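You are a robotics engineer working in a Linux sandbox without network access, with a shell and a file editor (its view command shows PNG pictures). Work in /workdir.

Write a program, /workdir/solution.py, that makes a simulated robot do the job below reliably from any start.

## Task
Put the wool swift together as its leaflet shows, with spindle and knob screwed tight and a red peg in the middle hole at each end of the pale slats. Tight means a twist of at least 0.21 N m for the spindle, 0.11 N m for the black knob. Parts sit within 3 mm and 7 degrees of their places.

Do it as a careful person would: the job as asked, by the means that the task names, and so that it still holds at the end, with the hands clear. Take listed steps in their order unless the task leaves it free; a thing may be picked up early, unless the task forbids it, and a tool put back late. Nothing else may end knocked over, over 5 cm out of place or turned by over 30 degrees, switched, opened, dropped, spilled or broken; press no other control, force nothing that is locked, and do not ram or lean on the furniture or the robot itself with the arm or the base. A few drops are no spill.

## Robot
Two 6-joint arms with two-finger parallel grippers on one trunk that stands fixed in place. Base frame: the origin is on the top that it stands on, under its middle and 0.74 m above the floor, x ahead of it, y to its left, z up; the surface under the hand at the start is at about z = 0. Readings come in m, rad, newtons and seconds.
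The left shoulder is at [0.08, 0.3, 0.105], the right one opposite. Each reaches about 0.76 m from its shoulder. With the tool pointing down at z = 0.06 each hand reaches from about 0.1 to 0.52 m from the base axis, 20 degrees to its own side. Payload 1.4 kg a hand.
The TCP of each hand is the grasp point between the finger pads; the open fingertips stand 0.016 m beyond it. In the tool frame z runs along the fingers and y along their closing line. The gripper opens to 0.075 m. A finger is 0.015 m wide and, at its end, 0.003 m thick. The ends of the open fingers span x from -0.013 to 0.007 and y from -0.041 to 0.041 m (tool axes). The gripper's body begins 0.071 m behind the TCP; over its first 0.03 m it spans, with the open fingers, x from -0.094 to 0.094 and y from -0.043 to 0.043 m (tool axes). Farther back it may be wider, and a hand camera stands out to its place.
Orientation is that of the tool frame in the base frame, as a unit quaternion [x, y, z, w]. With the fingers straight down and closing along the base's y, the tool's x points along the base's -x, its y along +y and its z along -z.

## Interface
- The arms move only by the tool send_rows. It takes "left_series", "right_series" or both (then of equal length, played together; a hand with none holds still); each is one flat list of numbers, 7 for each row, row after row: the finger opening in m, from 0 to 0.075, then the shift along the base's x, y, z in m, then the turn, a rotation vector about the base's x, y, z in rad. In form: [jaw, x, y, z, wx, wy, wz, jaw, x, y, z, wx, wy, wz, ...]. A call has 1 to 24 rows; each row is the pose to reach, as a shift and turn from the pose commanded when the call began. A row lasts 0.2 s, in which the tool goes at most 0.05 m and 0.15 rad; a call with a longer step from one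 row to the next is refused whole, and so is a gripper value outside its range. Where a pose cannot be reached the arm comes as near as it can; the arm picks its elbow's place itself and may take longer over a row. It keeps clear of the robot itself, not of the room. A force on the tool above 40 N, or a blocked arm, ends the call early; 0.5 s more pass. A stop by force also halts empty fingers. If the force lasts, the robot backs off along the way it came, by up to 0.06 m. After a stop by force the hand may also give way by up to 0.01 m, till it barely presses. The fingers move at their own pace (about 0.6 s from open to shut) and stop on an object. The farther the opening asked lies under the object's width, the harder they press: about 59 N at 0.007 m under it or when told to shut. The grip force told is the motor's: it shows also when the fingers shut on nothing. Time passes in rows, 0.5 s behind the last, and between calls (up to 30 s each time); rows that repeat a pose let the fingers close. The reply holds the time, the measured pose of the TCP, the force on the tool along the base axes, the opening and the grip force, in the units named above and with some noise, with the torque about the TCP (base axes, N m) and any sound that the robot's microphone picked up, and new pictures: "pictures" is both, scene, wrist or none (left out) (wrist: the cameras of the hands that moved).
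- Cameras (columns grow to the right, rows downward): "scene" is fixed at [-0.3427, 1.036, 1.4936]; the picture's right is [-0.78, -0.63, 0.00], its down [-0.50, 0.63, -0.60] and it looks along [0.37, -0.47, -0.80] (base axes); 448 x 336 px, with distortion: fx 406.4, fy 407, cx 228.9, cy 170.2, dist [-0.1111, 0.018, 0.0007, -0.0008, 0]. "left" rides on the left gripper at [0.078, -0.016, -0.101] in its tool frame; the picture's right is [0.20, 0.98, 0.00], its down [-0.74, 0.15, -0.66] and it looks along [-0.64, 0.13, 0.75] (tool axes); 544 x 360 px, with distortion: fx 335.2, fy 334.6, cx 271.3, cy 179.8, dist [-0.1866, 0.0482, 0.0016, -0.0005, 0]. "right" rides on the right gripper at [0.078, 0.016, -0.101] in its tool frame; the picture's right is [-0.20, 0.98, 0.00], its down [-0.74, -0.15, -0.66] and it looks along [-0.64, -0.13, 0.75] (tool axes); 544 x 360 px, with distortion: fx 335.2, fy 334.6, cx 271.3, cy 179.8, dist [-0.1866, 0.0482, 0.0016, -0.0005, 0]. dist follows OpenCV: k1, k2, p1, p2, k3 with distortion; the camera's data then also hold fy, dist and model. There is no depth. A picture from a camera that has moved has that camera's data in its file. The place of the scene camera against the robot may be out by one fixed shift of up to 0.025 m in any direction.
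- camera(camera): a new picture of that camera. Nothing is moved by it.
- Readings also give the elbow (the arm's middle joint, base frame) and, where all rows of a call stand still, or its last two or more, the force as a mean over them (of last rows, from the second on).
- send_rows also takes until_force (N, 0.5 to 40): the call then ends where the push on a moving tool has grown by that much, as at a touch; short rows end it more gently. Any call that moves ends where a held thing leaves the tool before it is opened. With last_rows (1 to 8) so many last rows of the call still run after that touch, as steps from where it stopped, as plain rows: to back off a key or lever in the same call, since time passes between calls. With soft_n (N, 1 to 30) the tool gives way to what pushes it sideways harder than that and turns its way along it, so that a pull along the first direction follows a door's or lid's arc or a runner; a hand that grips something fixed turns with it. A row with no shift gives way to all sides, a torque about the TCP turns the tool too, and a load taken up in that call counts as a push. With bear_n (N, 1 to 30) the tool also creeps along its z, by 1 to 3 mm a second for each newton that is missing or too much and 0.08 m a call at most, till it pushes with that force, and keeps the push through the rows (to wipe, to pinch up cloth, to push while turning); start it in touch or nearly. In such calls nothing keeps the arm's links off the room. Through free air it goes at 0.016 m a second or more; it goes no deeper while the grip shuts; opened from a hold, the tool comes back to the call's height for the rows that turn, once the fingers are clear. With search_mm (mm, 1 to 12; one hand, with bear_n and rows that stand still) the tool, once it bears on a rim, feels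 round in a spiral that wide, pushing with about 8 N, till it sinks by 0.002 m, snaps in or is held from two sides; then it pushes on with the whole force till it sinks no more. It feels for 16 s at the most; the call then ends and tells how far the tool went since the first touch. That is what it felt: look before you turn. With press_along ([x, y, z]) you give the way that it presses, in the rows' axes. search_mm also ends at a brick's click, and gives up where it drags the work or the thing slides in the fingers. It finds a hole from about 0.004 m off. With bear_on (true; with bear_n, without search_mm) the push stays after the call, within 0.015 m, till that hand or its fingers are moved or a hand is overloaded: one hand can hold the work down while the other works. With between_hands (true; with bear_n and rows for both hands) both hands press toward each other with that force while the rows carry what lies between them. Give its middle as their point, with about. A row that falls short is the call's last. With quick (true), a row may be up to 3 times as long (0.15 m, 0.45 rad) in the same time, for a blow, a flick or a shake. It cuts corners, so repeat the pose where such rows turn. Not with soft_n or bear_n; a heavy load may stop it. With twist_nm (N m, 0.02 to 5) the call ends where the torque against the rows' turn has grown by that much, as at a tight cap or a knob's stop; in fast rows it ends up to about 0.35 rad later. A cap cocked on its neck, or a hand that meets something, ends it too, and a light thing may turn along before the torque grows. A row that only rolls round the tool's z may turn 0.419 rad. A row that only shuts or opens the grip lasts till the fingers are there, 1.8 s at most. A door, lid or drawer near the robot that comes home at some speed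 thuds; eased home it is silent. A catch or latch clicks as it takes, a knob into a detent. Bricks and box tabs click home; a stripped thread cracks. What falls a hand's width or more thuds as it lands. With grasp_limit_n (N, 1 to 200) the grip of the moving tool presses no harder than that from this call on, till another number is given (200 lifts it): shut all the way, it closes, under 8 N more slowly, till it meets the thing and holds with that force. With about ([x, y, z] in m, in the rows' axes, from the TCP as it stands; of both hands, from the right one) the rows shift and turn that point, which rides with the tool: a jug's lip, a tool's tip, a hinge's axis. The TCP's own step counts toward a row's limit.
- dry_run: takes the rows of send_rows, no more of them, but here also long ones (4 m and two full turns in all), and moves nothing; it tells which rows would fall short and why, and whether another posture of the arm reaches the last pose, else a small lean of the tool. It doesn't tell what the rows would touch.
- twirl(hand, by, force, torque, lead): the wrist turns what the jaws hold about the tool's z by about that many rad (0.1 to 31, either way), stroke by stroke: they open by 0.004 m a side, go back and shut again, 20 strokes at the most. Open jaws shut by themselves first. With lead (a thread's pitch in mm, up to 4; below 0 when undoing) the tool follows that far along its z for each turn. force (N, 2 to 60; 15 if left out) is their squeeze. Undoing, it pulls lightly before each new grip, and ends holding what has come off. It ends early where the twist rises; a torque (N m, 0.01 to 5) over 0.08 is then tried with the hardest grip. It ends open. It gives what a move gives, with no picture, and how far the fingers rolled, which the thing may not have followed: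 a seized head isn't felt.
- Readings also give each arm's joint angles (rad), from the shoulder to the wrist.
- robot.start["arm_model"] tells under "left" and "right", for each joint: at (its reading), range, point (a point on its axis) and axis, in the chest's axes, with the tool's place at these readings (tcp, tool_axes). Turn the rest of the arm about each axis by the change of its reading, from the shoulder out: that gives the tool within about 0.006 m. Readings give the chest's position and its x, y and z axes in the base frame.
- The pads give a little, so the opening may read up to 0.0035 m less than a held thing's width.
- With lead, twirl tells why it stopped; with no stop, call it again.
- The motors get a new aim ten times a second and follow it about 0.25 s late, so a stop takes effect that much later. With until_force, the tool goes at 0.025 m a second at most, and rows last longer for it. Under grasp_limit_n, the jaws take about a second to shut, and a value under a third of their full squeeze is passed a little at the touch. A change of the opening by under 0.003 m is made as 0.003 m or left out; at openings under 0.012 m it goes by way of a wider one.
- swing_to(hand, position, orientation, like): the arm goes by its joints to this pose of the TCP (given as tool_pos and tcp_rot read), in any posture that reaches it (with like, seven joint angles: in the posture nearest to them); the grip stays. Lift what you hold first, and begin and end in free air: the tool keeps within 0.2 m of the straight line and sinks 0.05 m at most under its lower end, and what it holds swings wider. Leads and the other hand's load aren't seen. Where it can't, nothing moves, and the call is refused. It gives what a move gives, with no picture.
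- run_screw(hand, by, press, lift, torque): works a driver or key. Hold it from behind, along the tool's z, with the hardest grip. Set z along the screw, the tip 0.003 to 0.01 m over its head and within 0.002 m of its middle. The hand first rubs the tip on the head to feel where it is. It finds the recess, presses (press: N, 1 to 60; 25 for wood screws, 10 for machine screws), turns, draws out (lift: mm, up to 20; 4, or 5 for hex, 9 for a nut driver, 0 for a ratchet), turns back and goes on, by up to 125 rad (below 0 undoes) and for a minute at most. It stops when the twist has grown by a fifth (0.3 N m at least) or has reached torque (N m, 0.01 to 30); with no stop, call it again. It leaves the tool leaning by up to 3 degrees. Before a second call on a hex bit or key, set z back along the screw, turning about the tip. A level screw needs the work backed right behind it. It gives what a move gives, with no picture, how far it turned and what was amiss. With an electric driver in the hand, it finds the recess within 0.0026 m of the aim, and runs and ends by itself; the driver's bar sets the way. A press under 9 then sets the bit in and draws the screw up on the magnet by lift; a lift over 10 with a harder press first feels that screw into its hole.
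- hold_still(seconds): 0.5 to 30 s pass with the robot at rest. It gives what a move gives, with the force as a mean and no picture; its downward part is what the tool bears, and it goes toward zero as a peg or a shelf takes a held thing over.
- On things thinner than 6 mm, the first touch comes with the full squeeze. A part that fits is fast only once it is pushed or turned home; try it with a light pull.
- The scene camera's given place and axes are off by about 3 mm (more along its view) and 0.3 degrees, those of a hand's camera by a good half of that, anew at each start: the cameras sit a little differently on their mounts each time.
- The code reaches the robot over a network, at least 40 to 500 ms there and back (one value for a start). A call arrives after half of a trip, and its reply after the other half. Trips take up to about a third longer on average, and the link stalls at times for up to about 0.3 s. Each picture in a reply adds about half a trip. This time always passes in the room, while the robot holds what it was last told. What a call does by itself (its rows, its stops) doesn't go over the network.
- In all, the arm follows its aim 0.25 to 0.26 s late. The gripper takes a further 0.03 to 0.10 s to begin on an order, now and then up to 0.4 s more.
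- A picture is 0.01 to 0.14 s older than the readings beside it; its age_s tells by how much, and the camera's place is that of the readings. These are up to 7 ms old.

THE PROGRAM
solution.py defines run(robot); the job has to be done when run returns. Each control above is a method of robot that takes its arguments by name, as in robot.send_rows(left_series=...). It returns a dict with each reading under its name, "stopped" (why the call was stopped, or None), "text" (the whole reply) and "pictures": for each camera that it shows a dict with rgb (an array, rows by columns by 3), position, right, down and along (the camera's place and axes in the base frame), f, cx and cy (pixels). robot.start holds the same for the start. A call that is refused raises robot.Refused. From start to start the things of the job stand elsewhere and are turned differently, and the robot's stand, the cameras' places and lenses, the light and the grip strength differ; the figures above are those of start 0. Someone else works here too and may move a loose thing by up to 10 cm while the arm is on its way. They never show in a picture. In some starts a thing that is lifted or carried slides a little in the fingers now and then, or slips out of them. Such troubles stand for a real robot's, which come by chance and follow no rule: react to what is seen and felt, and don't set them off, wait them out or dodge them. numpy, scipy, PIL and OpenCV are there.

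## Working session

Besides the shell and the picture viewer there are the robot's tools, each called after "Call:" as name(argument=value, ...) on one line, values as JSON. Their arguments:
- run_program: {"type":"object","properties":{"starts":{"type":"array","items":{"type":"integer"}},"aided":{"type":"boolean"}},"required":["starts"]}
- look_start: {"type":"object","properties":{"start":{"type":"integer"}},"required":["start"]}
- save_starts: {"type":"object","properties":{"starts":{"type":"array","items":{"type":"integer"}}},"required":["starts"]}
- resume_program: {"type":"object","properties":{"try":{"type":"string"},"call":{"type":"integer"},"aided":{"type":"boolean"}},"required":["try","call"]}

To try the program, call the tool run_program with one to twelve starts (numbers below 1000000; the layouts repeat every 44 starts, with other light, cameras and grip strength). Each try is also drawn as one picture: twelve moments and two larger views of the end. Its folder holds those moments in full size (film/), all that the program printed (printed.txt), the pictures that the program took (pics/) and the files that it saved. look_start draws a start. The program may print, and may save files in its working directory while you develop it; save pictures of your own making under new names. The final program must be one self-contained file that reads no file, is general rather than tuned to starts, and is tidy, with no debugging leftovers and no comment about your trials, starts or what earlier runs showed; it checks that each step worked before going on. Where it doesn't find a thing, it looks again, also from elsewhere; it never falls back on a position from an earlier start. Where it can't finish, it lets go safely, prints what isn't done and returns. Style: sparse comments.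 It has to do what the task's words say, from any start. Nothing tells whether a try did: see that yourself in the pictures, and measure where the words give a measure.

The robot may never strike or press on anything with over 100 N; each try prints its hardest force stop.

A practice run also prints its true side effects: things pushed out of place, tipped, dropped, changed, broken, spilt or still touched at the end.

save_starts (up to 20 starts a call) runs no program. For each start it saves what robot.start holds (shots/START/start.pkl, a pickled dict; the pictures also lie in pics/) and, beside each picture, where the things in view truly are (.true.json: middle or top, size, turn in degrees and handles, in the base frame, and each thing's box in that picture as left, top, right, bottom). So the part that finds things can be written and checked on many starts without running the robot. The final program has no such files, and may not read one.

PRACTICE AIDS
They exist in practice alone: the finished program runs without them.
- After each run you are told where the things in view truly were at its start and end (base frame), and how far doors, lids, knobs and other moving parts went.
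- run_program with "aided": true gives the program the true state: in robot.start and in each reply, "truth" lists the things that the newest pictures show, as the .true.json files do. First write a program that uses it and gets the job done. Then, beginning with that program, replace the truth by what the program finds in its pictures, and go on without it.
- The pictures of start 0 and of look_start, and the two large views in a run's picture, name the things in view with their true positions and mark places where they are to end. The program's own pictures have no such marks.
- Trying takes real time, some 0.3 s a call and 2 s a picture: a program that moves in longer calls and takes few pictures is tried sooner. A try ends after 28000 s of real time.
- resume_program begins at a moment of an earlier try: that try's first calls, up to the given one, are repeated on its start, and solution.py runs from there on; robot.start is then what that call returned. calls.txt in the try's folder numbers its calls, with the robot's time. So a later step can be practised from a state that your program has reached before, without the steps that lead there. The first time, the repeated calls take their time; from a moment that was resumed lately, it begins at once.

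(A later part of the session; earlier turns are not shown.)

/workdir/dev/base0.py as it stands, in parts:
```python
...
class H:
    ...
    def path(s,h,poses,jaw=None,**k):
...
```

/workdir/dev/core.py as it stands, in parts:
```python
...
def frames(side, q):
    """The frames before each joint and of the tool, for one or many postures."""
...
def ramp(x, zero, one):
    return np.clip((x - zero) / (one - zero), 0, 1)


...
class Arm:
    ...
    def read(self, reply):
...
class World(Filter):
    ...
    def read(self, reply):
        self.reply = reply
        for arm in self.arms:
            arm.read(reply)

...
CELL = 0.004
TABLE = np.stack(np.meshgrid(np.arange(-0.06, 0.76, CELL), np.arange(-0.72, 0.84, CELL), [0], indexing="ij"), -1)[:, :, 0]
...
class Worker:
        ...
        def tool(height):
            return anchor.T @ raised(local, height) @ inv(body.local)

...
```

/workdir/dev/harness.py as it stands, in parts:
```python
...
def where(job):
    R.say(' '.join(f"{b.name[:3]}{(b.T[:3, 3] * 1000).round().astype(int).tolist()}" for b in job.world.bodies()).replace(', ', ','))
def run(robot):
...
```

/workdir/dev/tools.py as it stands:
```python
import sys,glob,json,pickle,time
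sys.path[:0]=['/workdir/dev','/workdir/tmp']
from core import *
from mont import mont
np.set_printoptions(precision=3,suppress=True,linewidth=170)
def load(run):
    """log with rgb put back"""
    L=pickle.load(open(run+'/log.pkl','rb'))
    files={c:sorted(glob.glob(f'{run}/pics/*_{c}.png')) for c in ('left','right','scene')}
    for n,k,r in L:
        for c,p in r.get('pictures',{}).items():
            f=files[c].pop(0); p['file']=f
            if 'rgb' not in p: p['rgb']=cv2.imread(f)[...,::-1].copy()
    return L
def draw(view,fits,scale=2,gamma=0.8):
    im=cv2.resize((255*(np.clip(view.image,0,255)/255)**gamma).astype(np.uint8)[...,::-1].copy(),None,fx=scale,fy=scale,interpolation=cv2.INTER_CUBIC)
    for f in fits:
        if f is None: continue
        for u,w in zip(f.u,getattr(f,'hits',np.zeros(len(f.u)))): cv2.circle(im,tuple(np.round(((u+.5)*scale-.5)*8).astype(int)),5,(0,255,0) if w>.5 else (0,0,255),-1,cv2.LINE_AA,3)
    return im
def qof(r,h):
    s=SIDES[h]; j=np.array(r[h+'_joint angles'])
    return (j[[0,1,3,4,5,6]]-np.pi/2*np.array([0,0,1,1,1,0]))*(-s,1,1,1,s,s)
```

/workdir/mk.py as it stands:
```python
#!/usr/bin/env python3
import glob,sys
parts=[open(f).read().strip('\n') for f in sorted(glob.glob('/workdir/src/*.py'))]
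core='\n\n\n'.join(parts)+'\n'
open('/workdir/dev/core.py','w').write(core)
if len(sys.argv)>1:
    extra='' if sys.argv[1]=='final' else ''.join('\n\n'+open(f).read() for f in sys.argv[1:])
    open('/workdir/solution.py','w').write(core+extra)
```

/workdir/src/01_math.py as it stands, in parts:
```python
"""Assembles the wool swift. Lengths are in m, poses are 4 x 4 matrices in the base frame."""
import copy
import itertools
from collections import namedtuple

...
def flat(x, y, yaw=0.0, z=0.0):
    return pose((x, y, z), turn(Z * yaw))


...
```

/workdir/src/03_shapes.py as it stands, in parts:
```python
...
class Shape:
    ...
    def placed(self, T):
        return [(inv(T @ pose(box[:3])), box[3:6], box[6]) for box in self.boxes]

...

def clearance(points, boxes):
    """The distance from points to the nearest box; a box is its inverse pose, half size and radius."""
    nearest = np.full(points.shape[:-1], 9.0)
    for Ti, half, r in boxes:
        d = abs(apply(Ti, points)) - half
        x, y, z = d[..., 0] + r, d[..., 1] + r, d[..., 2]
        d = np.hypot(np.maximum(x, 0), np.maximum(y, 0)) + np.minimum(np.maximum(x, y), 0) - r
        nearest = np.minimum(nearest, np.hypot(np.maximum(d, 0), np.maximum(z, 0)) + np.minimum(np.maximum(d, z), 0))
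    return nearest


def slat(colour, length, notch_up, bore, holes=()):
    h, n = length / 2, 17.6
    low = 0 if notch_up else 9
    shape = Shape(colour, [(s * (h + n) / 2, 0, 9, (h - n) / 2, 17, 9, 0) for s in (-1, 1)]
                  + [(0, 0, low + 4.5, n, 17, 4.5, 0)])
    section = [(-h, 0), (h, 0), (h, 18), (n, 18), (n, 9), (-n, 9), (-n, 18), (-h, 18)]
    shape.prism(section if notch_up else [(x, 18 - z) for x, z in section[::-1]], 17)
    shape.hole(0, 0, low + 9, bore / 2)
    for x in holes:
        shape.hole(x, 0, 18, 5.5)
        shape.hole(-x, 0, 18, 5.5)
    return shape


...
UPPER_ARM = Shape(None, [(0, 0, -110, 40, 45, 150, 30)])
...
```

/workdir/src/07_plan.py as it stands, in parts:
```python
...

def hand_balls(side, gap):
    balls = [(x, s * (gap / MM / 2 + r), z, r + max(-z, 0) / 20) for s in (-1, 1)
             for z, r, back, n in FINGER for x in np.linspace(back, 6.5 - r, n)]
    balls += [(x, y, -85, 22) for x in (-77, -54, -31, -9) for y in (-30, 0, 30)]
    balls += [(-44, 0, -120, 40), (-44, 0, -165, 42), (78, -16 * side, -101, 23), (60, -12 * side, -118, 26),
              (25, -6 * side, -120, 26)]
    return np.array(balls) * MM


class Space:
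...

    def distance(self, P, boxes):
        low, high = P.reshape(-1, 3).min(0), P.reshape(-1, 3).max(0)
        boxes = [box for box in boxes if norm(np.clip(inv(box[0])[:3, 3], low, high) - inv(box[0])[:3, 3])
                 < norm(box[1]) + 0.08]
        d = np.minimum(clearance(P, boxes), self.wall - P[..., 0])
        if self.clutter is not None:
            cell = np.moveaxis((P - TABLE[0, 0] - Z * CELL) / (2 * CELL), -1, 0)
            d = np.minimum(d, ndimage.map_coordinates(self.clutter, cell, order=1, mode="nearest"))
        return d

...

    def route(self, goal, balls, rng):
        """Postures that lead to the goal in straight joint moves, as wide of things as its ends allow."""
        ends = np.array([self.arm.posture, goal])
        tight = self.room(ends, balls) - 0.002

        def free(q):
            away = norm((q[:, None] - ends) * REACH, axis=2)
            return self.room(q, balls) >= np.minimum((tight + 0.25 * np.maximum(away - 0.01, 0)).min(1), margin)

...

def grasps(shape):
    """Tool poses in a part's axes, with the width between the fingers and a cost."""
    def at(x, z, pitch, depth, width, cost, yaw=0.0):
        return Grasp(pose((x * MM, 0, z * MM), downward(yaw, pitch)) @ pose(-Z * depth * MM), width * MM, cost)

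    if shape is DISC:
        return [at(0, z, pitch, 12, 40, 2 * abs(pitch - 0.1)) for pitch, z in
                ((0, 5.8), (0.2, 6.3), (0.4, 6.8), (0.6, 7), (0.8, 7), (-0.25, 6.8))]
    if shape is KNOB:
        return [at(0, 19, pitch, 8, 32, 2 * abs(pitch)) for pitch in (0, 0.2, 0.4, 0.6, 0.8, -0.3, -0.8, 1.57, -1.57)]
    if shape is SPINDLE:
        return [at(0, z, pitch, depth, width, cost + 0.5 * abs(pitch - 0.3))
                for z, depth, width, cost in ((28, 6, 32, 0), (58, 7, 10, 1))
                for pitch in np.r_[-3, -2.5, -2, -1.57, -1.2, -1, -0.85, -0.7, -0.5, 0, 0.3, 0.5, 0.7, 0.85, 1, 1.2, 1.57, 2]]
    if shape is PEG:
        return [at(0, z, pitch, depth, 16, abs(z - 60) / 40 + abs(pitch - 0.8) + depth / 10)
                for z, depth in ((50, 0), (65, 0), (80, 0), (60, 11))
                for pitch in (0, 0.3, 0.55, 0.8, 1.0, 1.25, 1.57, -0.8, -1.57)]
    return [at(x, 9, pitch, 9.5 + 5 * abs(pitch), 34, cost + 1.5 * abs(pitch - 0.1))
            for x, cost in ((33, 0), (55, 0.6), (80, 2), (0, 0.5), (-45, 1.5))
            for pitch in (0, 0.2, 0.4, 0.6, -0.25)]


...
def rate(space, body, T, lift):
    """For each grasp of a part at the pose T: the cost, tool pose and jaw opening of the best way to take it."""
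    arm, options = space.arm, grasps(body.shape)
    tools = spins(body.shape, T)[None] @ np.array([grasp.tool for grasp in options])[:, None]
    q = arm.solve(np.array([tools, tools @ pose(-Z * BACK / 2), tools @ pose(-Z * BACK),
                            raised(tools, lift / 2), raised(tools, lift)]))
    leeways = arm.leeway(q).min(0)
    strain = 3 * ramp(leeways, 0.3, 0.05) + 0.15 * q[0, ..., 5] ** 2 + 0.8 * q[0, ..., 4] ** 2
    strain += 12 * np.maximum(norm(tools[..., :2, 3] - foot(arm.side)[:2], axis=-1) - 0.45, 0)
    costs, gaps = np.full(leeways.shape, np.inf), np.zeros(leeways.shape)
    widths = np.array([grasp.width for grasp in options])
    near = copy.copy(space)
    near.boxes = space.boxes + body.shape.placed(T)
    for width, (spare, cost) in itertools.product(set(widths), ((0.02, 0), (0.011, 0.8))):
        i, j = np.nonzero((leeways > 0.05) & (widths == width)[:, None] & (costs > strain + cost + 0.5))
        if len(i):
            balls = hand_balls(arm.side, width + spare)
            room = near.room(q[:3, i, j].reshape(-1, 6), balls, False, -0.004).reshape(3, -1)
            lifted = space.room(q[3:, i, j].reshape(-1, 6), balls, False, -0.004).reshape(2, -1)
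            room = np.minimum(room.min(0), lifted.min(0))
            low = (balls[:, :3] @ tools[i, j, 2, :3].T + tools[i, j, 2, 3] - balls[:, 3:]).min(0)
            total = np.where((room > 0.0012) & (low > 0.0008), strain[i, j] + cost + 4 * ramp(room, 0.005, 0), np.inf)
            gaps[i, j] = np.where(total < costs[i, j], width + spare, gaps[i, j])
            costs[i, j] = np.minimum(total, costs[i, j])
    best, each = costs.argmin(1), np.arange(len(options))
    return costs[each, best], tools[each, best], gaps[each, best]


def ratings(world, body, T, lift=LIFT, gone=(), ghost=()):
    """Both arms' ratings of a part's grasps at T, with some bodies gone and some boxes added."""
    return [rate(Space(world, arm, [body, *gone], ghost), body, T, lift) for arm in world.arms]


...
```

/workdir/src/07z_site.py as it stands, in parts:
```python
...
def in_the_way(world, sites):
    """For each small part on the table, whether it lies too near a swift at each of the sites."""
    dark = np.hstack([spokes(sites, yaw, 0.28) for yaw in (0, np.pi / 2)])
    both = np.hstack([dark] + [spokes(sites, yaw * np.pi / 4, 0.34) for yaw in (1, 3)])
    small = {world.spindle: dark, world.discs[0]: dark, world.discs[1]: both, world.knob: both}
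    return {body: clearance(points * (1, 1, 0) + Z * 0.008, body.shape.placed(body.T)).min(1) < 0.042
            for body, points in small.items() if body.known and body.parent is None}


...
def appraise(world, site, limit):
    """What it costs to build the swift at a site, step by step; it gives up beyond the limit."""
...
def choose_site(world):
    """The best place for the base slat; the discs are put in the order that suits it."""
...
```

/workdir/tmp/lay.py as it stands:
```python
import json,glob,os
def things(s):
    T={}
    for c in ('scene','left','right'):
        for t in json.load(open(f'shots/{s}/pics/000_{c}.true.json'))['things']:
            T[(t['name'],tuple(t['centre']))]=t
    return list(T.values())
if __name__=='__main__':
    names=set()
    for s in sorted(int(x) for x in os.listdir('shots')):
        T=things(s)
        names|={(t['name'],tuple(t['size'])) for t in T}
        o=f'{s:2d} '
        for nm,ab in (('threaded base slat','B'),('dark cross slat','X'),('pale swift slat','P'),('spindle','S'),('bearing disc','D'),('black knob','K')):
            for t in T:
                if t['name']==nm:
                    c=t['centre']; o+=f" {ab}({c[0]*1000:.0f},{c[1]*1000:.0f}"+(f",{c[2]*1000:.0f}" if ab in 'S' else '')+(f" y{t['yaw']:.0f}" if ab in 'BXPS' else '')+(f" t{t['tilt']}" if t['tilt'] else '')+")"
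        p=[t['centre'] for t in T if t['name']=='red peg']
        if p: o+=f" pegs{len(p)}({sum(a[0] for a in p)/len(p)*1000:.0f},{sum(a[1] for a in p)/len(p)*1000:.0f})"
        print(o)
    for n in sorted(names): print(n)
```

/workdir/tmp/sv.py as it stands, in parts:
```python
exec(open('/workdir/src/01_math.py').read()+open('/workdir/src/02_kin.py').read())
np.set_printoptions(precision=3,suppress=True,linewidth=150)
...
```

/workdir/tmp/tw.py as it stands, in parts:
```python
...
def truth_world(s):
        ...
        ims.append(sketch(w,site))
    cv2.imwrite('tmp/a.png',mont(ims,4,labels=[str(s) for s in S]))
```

```bash
cd /workdir && python3 - <<'E'
p='src/03_shapes.py'; s=open(p).read()
a=s.index('def clearance(points, boxes):'); b=s.index('def slat(')
s=s[:a]+'''def clearance(points, boxes, radii=0.0, limit=9.0):
    """The distance from balls to the nearest box, up to a limit; a box is its inverse pose, half size and radius."""
    P = np.ascontiguousarray(points.reshape(-1, 3).T, np.float32)
    radii = np.broadcast_to(radii, points.shape[:-1]).astype(np.float32).ravel()
    nearest, low, high = np.full(len(radii), limit, np.float32), P - radii - limit, P + radii + limit
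    for Ti, half, r in boxes:
        middle, size = -Ti[:3, 3] @ Ti[:3, :3], half @ abs(Ti[:3, :3])
        i = np.flatnonzero(((low < np.float32(middle + size)[:, None]) & (high > np.float32(middle - size)[:, None])).all(0))
        if len(i):
            x, y, z = abs(Ti[:3, :3] @ P[:, i] + Ti[:3, 3:]) - (half - (r, r, 0))[:, None]
            d = np.sqrt(np.maximum(x, 0) ** 2 + np.maximum(y, 0) ** 2) + np.minimum(np.maximum(x, y), 0) - r
            d = np.sqrt(np.maximum(d, 0) ** 2 + np.maximum(z, 0) ** 2) + np.minimum(np.maximum(d, z), 0)
            nearest[i] = np.minimum(nearest[i], d - radii[i])
    return nearest.reshape(points.shape[:-1])


'''+s[b:]
open(p,'w').write(s)
p='src/07_plan.py'; s=open(p).read()
a=s.index('    def distance(self, P, boxes):'); b=s.index('    def route(')
s=s[:a]+'''    def distance(self, P, boxes, radii=0.0, limit=0.07):
        d = self.wall - P[..., 0]
        if self.clutter is not None:
            cell = np.moveaxis((P - TABLE[0, 0] - Z * CELL) / (2 * CELL), -1, 0)
            d = np.minimum(d, ndimage.map_coordinates(self.clutter, cell, order=1, mode="nearest"))
        return np.minimum(d - radii, clearance(P, boxes, radii, limit))

    def room(self, q, balls, others=True, floor=0.0, limit=0.035):
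        """The least distance to an obstacle in each posture, for the arm and the balls at its tool."""
        F = self.arm.stand @ frames(self.arm.side, q)

        def at(i, points):
            return points @ F[:, i, :3, :3].transpose(0, 2, 1) + F[:, i, None, :3, 3]

        hand = at(6, balls[:, :3])
        links = np.hstack([at(2, np.outer([0, -0.06, -0.12], Z)), at(3, np.outer(np.arange(5) * -0.05, X))])
        P, radii = np.hstack([hand, links]), np.r_[balls[:, 3], np.full(8, 0.048)]
        d = np.minimum(self.distance(P, self.boxes + self.neighbour * others, radii, limit), P[..., 2] - floor - radii)
        own = clearance((hand - F[:, 2, None, :3, 3]) @ F[:, 2, :3, :3], UPPER_ARM.placed(np.eye(4)), balls[:, 3], limit)
        return np.minimum(d.min(1), own.min(1))

'''+s[b:]
a=s.index('    costs, gaps = np.full(leeways.shape'); b=s.index('def ratings(')
s=s[:a]+'''    strain[leeways < 0.05] = np.inf
    costs, gaps, each = np.full(leeways.shape, np.inf), np.zeros(leeways.shape), np.arange(len(options))
    ranks, widths = strain.argsort(1).argsort(1), np.array([grasp.width for grasp in options])
    near = copy.copy(space)
    near.boxes = space.boxes + body.shape.placed(T)
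    for (first, last), width, (spare, cost) in itertools.product(((0, 1), (1, 5), (5, 24)), set(widths),
                                                                 ((0.02, 0), (0.011, 0.8))):
        i, j = np.nonzero((ranks >= first) & (ranks < last) & (widths == width)[:, None]
                          & (costs.min(1)[:, None] > strain + cost + 0.5))
        if len(i):
            balls = hand_balls(arm.side, width + spare)
            room = np.vstack([near.room(q[:3, i, j].reshape(-1, 6), balls, False, -0.004, 0.006).reshape(3, -1),
                              space.room(q[3:, i, j].reshape(-1, 6), balls, False, -0.004, 0.006).reshape(2, -1)]).min(0)
            low = (balls[:, :3] @ tools[i, j, 2, :3].T + tools[i, j, 2, 3] - balls[:, 3:]).min(0)
            total = np.where((room > 0.0012) & (low > 0.0008), strain[i, j] + cost + 4 * ramp(room, 0.005, 0), np.inf)
            gaps[i, j] = np.where(total < costs[i, j], width + spare, gaps[i, j])
            costs[i, j] = np.minimum(total, costs[i, j])
    best = costs.argmin(1)
    return costs[each, best], tools[each, best], gaps[each, best]


'''+s[b:]
s=s.replace('def grasps(shape):','@functools.cache\ndef grasps(shape):').replace('def hand_balls(side, gap):','@functools.lru_cache\ndef hand_balls(side, gap):')
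open(p,'w').write(s)
p='src/01_math.py'; s=open(p).read()
s=s.replace('import copy\n','import copy\nimport functools\n'); open(p,'w').write(s)
p='src/07z_site.py'; s=open(p).read()
s=s.replace('body.shape.placed(body.T)).min(1) < 0.042','body.shape.placed(body.T), 0, 0.05).min(1) < 0.042'); open(p,'w').write(s)
E
./mk.py; python3 - <<'E' 2>&1 | head -30 | cut -c1-150
import sys; sys.path.insert(0,'tmp')
from tw import *
import cProfile,pstats
w=truth_world(3)
cProfile.run('appraise(w,flat(0.235,-0.05,0),99); choose_site(w)','tmp/prof')
pstats.Stats('tmp/prof').sort_stats('cumtime').print_stats(16)
E
```

```text
Fri Dec 25 07:01:07 2026    tmp/prof

         7369397 function calls (7364621 primitive calls) in 12.930 seconds

   Ordered by: cumulative time
   List reduced from 208 to 16 due to restriction <16>

   ncalls  tottime  percall  cumtime  percall filename:lineno(function)
        1    0.000    0.000   12.933   12.933 {built-in method builtins.exec}
        1    0.000    0.000   12.933   12.933 <string>:1(<module>)
        1    0.014    0.014   11.810   11.810 /workdir/dev/core.py:1317(choose_site)
       14    0.007    0.000   11.455    0.818 /workdir/dev/core.py:1292(appraise)
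      276    0.014    0.000   11.149    0.040 /workdir/dev/core.py:1189(ratings)
      552    0.303    0.001   10.720    0.019 /workdir/dev/core.py:1159(rate)
     4520    0.339    0.000    9.632    0.002 /workdir/dev/core.py:1051(room)
     4526    0.367    0.000    6.368    0.001 /workdir/dev/core.py:1044(distance)
     9054    3.592    0.000    5.539    0.001 /workdir/dev/core.py:255(clearance)
     5128    0.692    0.000    2.161    0.000 /workdir/dev/core.py:119(frames)
        2    0.007    0.004    1.439    0.720 /workdir/dev/core.py:1278(rough_costs)
     4534    1.191    0.000    1.191    0.000 {built-in method scipy.ndimage._nd_image.geometric_transform}
        2    0.310    0.155    1.055    0.528 /workdir/dev/core.py:1269(in_the_way)
```

```bash
cd /workdir && export OMP_NUM_THREADS=1 OPENBLAS_NUM_THREADS=1; sed -i "s#cv2.imwrite('tmp/a.png',mont(ims,4#cv2.imwrite(f'tmp/site{S[0]}.png',mont(ims,4#" tmp/tw.py; (python3 tmp/tw.py $(seq 0 21) > tmp/o1.txt 2>&1 &  python3 tmp/tw.py 22 $(seq 24 43) > tmp/o2.txt 2>&1; wait); cat tmp/o1.txt tmp/o2.txt | sed 's/pe\([lr]\)/\1/g'
```

```text
0 13s n24 (223,100,112) 19 bal0.2 crl0.3 spl2.8 dir0.6 lol0.9 upl0.4 di? knr0.8 r0.1 r0.1 r0.1 l0.9 []
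1 2s n1 (223,100,23) 8 bal0.5 crl0.2 spr1.0 dil0.2 lol0.4 upl0.3 dil2.7 knr1.1 l0.9 r0.1 r0.1 r0.1 []
2 3s n2 (248,-75,45) 9 bar0.2 crl0.2 spr2.9 dir0.2 lol0.5 upl0.9 dir2.5 knr0.4 r0.1 r0.2 r0.1 r0.1 []
3 10s n13 (235,-50,0) 10 bal0.5 crl0.2 spr2.7 dir0.2 lol1.3 upl0.5 dir2.8 knr0.4 r0.2 r0.3 r0.1 r0.1 []
4 16s n24 (260,75,135) 21 bal0.2 crl0.4 spr2.7 dil1.0 lol0.4 upl1.0 di? knl0.7 r0.1 r0.7 r0.1 r1.2 []
5 15s n24 (273,213,165) 22 bal0.3 crl0.4 spl1.0 dil1.7 lol0.4 upl1.5 di? knl0.8 r0.3 l0.1 l0.2 l1.0 []
6 10s n13 (235,50,0) 11 bal0.3 crl0.2 spr3.7 dir0.2 lol1.0 upl0.2 dir2.9 knr0.8 r0.9 r0.1 r0.1 r0.1 []
7 16s n24 (223,75,90) 11 bal0.2 crl0.2 spr2.0 dir0.5 lol0.2 upl1.8 dil2.6 knr1.4 r0.4 r0.1 r0.1 r1.1 []
8 21s n24 (260,113,52) 21 bal0.4 crl0.2 sp-- dil0.2 lol0.3 upl0.5 dil2.6 knl3.5 l1.2 r0.1 r0.1 l1.0 []
9 15s n24 (360,238,75) 13 bal0.6 crl0.4 spl2.3 dil0.3 lol1.6 upl0.9 dil2.5 knl1.7 l0.1 l0.1 l0.1 l0.1 []
10 16s n24 (223,50,82) 13 bal0.2 crl0.3 spr5.5 dir0.2 lol0.2 upl0.9 dir2.8 knr0.8 r0.2 r0.1 r0.1 r0.7 []
11 15s n24 (235,75,120) 26 bal0.3 crl0.4 sp-- dir0.6 lol0.2 upl0.4 di-- knl0.4 r0.1 r0.2 r0.1 r1.2 []
12 18s n24 (310,150,158) 13 bal0.2 crl0.4 spr2.7 dil0.2 lol1.5 upl1.0 dil2.5 knl0.4 r0.1 l1.0 r0.1 l1.1 []
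13 14s n24 (235,50,120) 18 bal0.2 crl0.4 spr2.1 dir0.4 lol0.2 upl0.3 di? knr1.2 r0.1 r0.1 r0.1 r0.9 []
14 6s n10 (235,-50,90) 9 bal0.3 crl0.3 spr1.9 dil0.2 lol0.5 upl1.1 dir2.5 knr0.9 r0.1 r0.1 r0.3 r0.2 []
15 10s n24 (223,50,120) 17 bar0.4 crl0.5 sp-- dir0.2 lol0.2 upl0.2 dir3.1 knr0.8 r0.1 r0.1 r0.1 r0.8 []
16 14s n22 (260,75,142) 11 bal0.2 crl0.4 spr2.1 dil0.2 lol0.3 upl0.3 dir2.8 knr0.9 r0.1 l0.6 r0.1 l1.0 []
17 9s n12 (235,-50,60) 9 bar0.2 crl0.2 spr2.9 dir0.2 lol0.5 upl1.7 dir2.5 knr0.4 r0.1 r0.1 r0.1 r0.1 []
18 13s n24 (285,138,158) 19 bal0.4 crl0.3 sp-- dil0.2 lol0.3 upl0.5 dil2.6 knr2.3 r0.1 l0.2 r0.1 l0.4 []
19 2s n1 (223,100,30) 8 bal0.4 crl0.2 spr1.7 dil0.2 lol0.3 upl0.4 dir2.9 knl0.4 l0.5 r0.1 r0.1 r0.3 []
20 11s n24 (260,-75,30) 17 bar0.2 crl0.3 sp-- dir1.3 lol0.6 upl0.6 dir2.5 knr0.4 r0.1 r0.3 r0.1 r0.2 []
21 6s n8 (185,113,105) 34 bal0.3 crl1.9 sp-- dil3.1 lol0.3 upl0.5 dil2.5 knr1.0 r0.5 r0.1 r0.1 l0.8 ['dis', 'dis']
22 9s n19 (235,50,30) 11 bar0.3 crl0.2 spr4.9 dil0.2 lol0.3 upl0.2 dir2.9 knr1.0 r0.9 r0.1 r0.1 r0.2 []
24 15s n24 (298,113,30) 19 bal0.4 crl0.2 sp-- dil0.2 lol0.4 upl0.2 dil2.5 knr1.2 r1.9 r0.1 r0.2 r1.0 []
25 12s n18 (235,50,120) 10 bal0.4 crl0.4 spr1.9 dir0.2 lol0.3 upl1.4 dil2.7 knr0.9 r0.1 r0.1 r0.1 r0.9 []
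26 14s n24 (210,125,15) 14 bal0.5 crl0.2 spr2.6 dil0.2 lol0.6 upl2.8 dir2.9 knr1.3 l0.2 r0.1 r0.6 r0.1 []
27 7s n18 (223,25,15) 12 bar0.4 crr0.3 spr2.3 dir0.2 lol0.4 upl0.8 dir2.9 knr0.8 r0.6 r0.1 r0.1 r0.1 []
28 12s n18 (248,-62,105) 9 bal0.2 crl0.4 spr2.4 dir0.3 lol0.6 upl0.7 dir2.8 knr0.4 r0.1 r0.1 r0.4 r0.1 []
29 5s n5 (285,150,68) 13 bal0.6 crl0.2 spr2.2 dil0.2 lol0.2 upl0.4 dil3.1 knr1.7 l0.7 r0.1 r0.1 l0.5 []
30 11s n24 (235,50,120) 26 bal0.4 crl0.4 sp? dil0.2 lol0.3 upl0.3 dir2.9 kn? r0.1 r0.1 r0.1 r0.9 []
31 13s n24 (185,88,98) 23 bal0.3 crl0.3 sp-- dil0.2 lol0.2 upl0.4 dil2.6 knr1.9 r0.3 r0.1 r0.1 r1.1 []
32 13s n24 (285,-37,15) 19 bar0.2 crl0.2 sp-- dir0.2 lol0.9 upl0.5 dir3.6 knr0.8 r0.3 r0.1 r0.1 r0.2 []
33 14s n20 (260,113,135) 11 bal0.2 crl0.4 spr3.0 dil0.2 lol0.4 upl0.5 dil2.9 knl0.4 r0.1 l1.0 r0.1 l1.1 []
34 13s n24 (235,50,112) 27 bal0.3 crl0.3 sp-- dir0.8 lol0.2 upl1.5 di? knr1.0 r0.1 r0.1 r0.1 r0.9 []
35 7s n13 (223,113,23) 10 bal0.3 crl0.2 spr3.2 dil0.2 lol0.4 upl1.0 dir2.9 knl0.5 l0.2 r0.1 r0.3 l0.2 []
36 11s n24 (235,50,23) 19 bar0.9 crl0.2 spr2.7 dir0.2 lol0.4 upl0.2 di? knr0.8 r0.9 r0.1 r0.1 r0.1 []
37 4s n4 (210,125,23) 11 bal0.3 crl0.2 spr3.1 dil0.2 lol0.4 upl0.3 dir2.9 knl1.9 l0.2 r0.1 r0.4 l0.2 []
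38 7s n6 (235,63,30) 9 bal0.5 crl0.2 spr1.0 dir0.4 lol0.3 upl1.0 dir3.0 knr0.8 l0.8 r0.1 r0.1 r0.2 []
39 15s n24 (260,113,45) 12 bal0.4 crl0.2 spr1.1 dir0.7 lol0.3 upl3.0 dir2.9 knl0.8 l0.9 r0.1 r0.1 l0.7 []
40 10s n21 (285,213,98) 19 bal0.5 crl0.2 spr5.7 dil0.3 lol0.3 upl0.7 dil2.7 knl1.1 r2.0 l0.1 l0.1 l0.3 []
41 15s n24 (260,-75,23) 12 bar0.3 crl0.3 spr4.2 dir0.2 lol1.2 upl0.8 dir2.7 knr0.4 r0.1 r0.4 r0.1 r0.3 []
42 14s n20 (235,50,98) 10 bal0.3 crl0.3 spr2.9 dir0.2 lol0.2 upl0.5 dir2.9 knr1.2 r0.1 r0.1 r0.1 r1.0 []
43 10s n22 (248,163,45) 18 bal0.6 crl0.2 sp-- dil0.3 lol0.3 upl0.4 dil2.5 knr1.5 l0.3 l0.1 r0.4 l0.2 []
```

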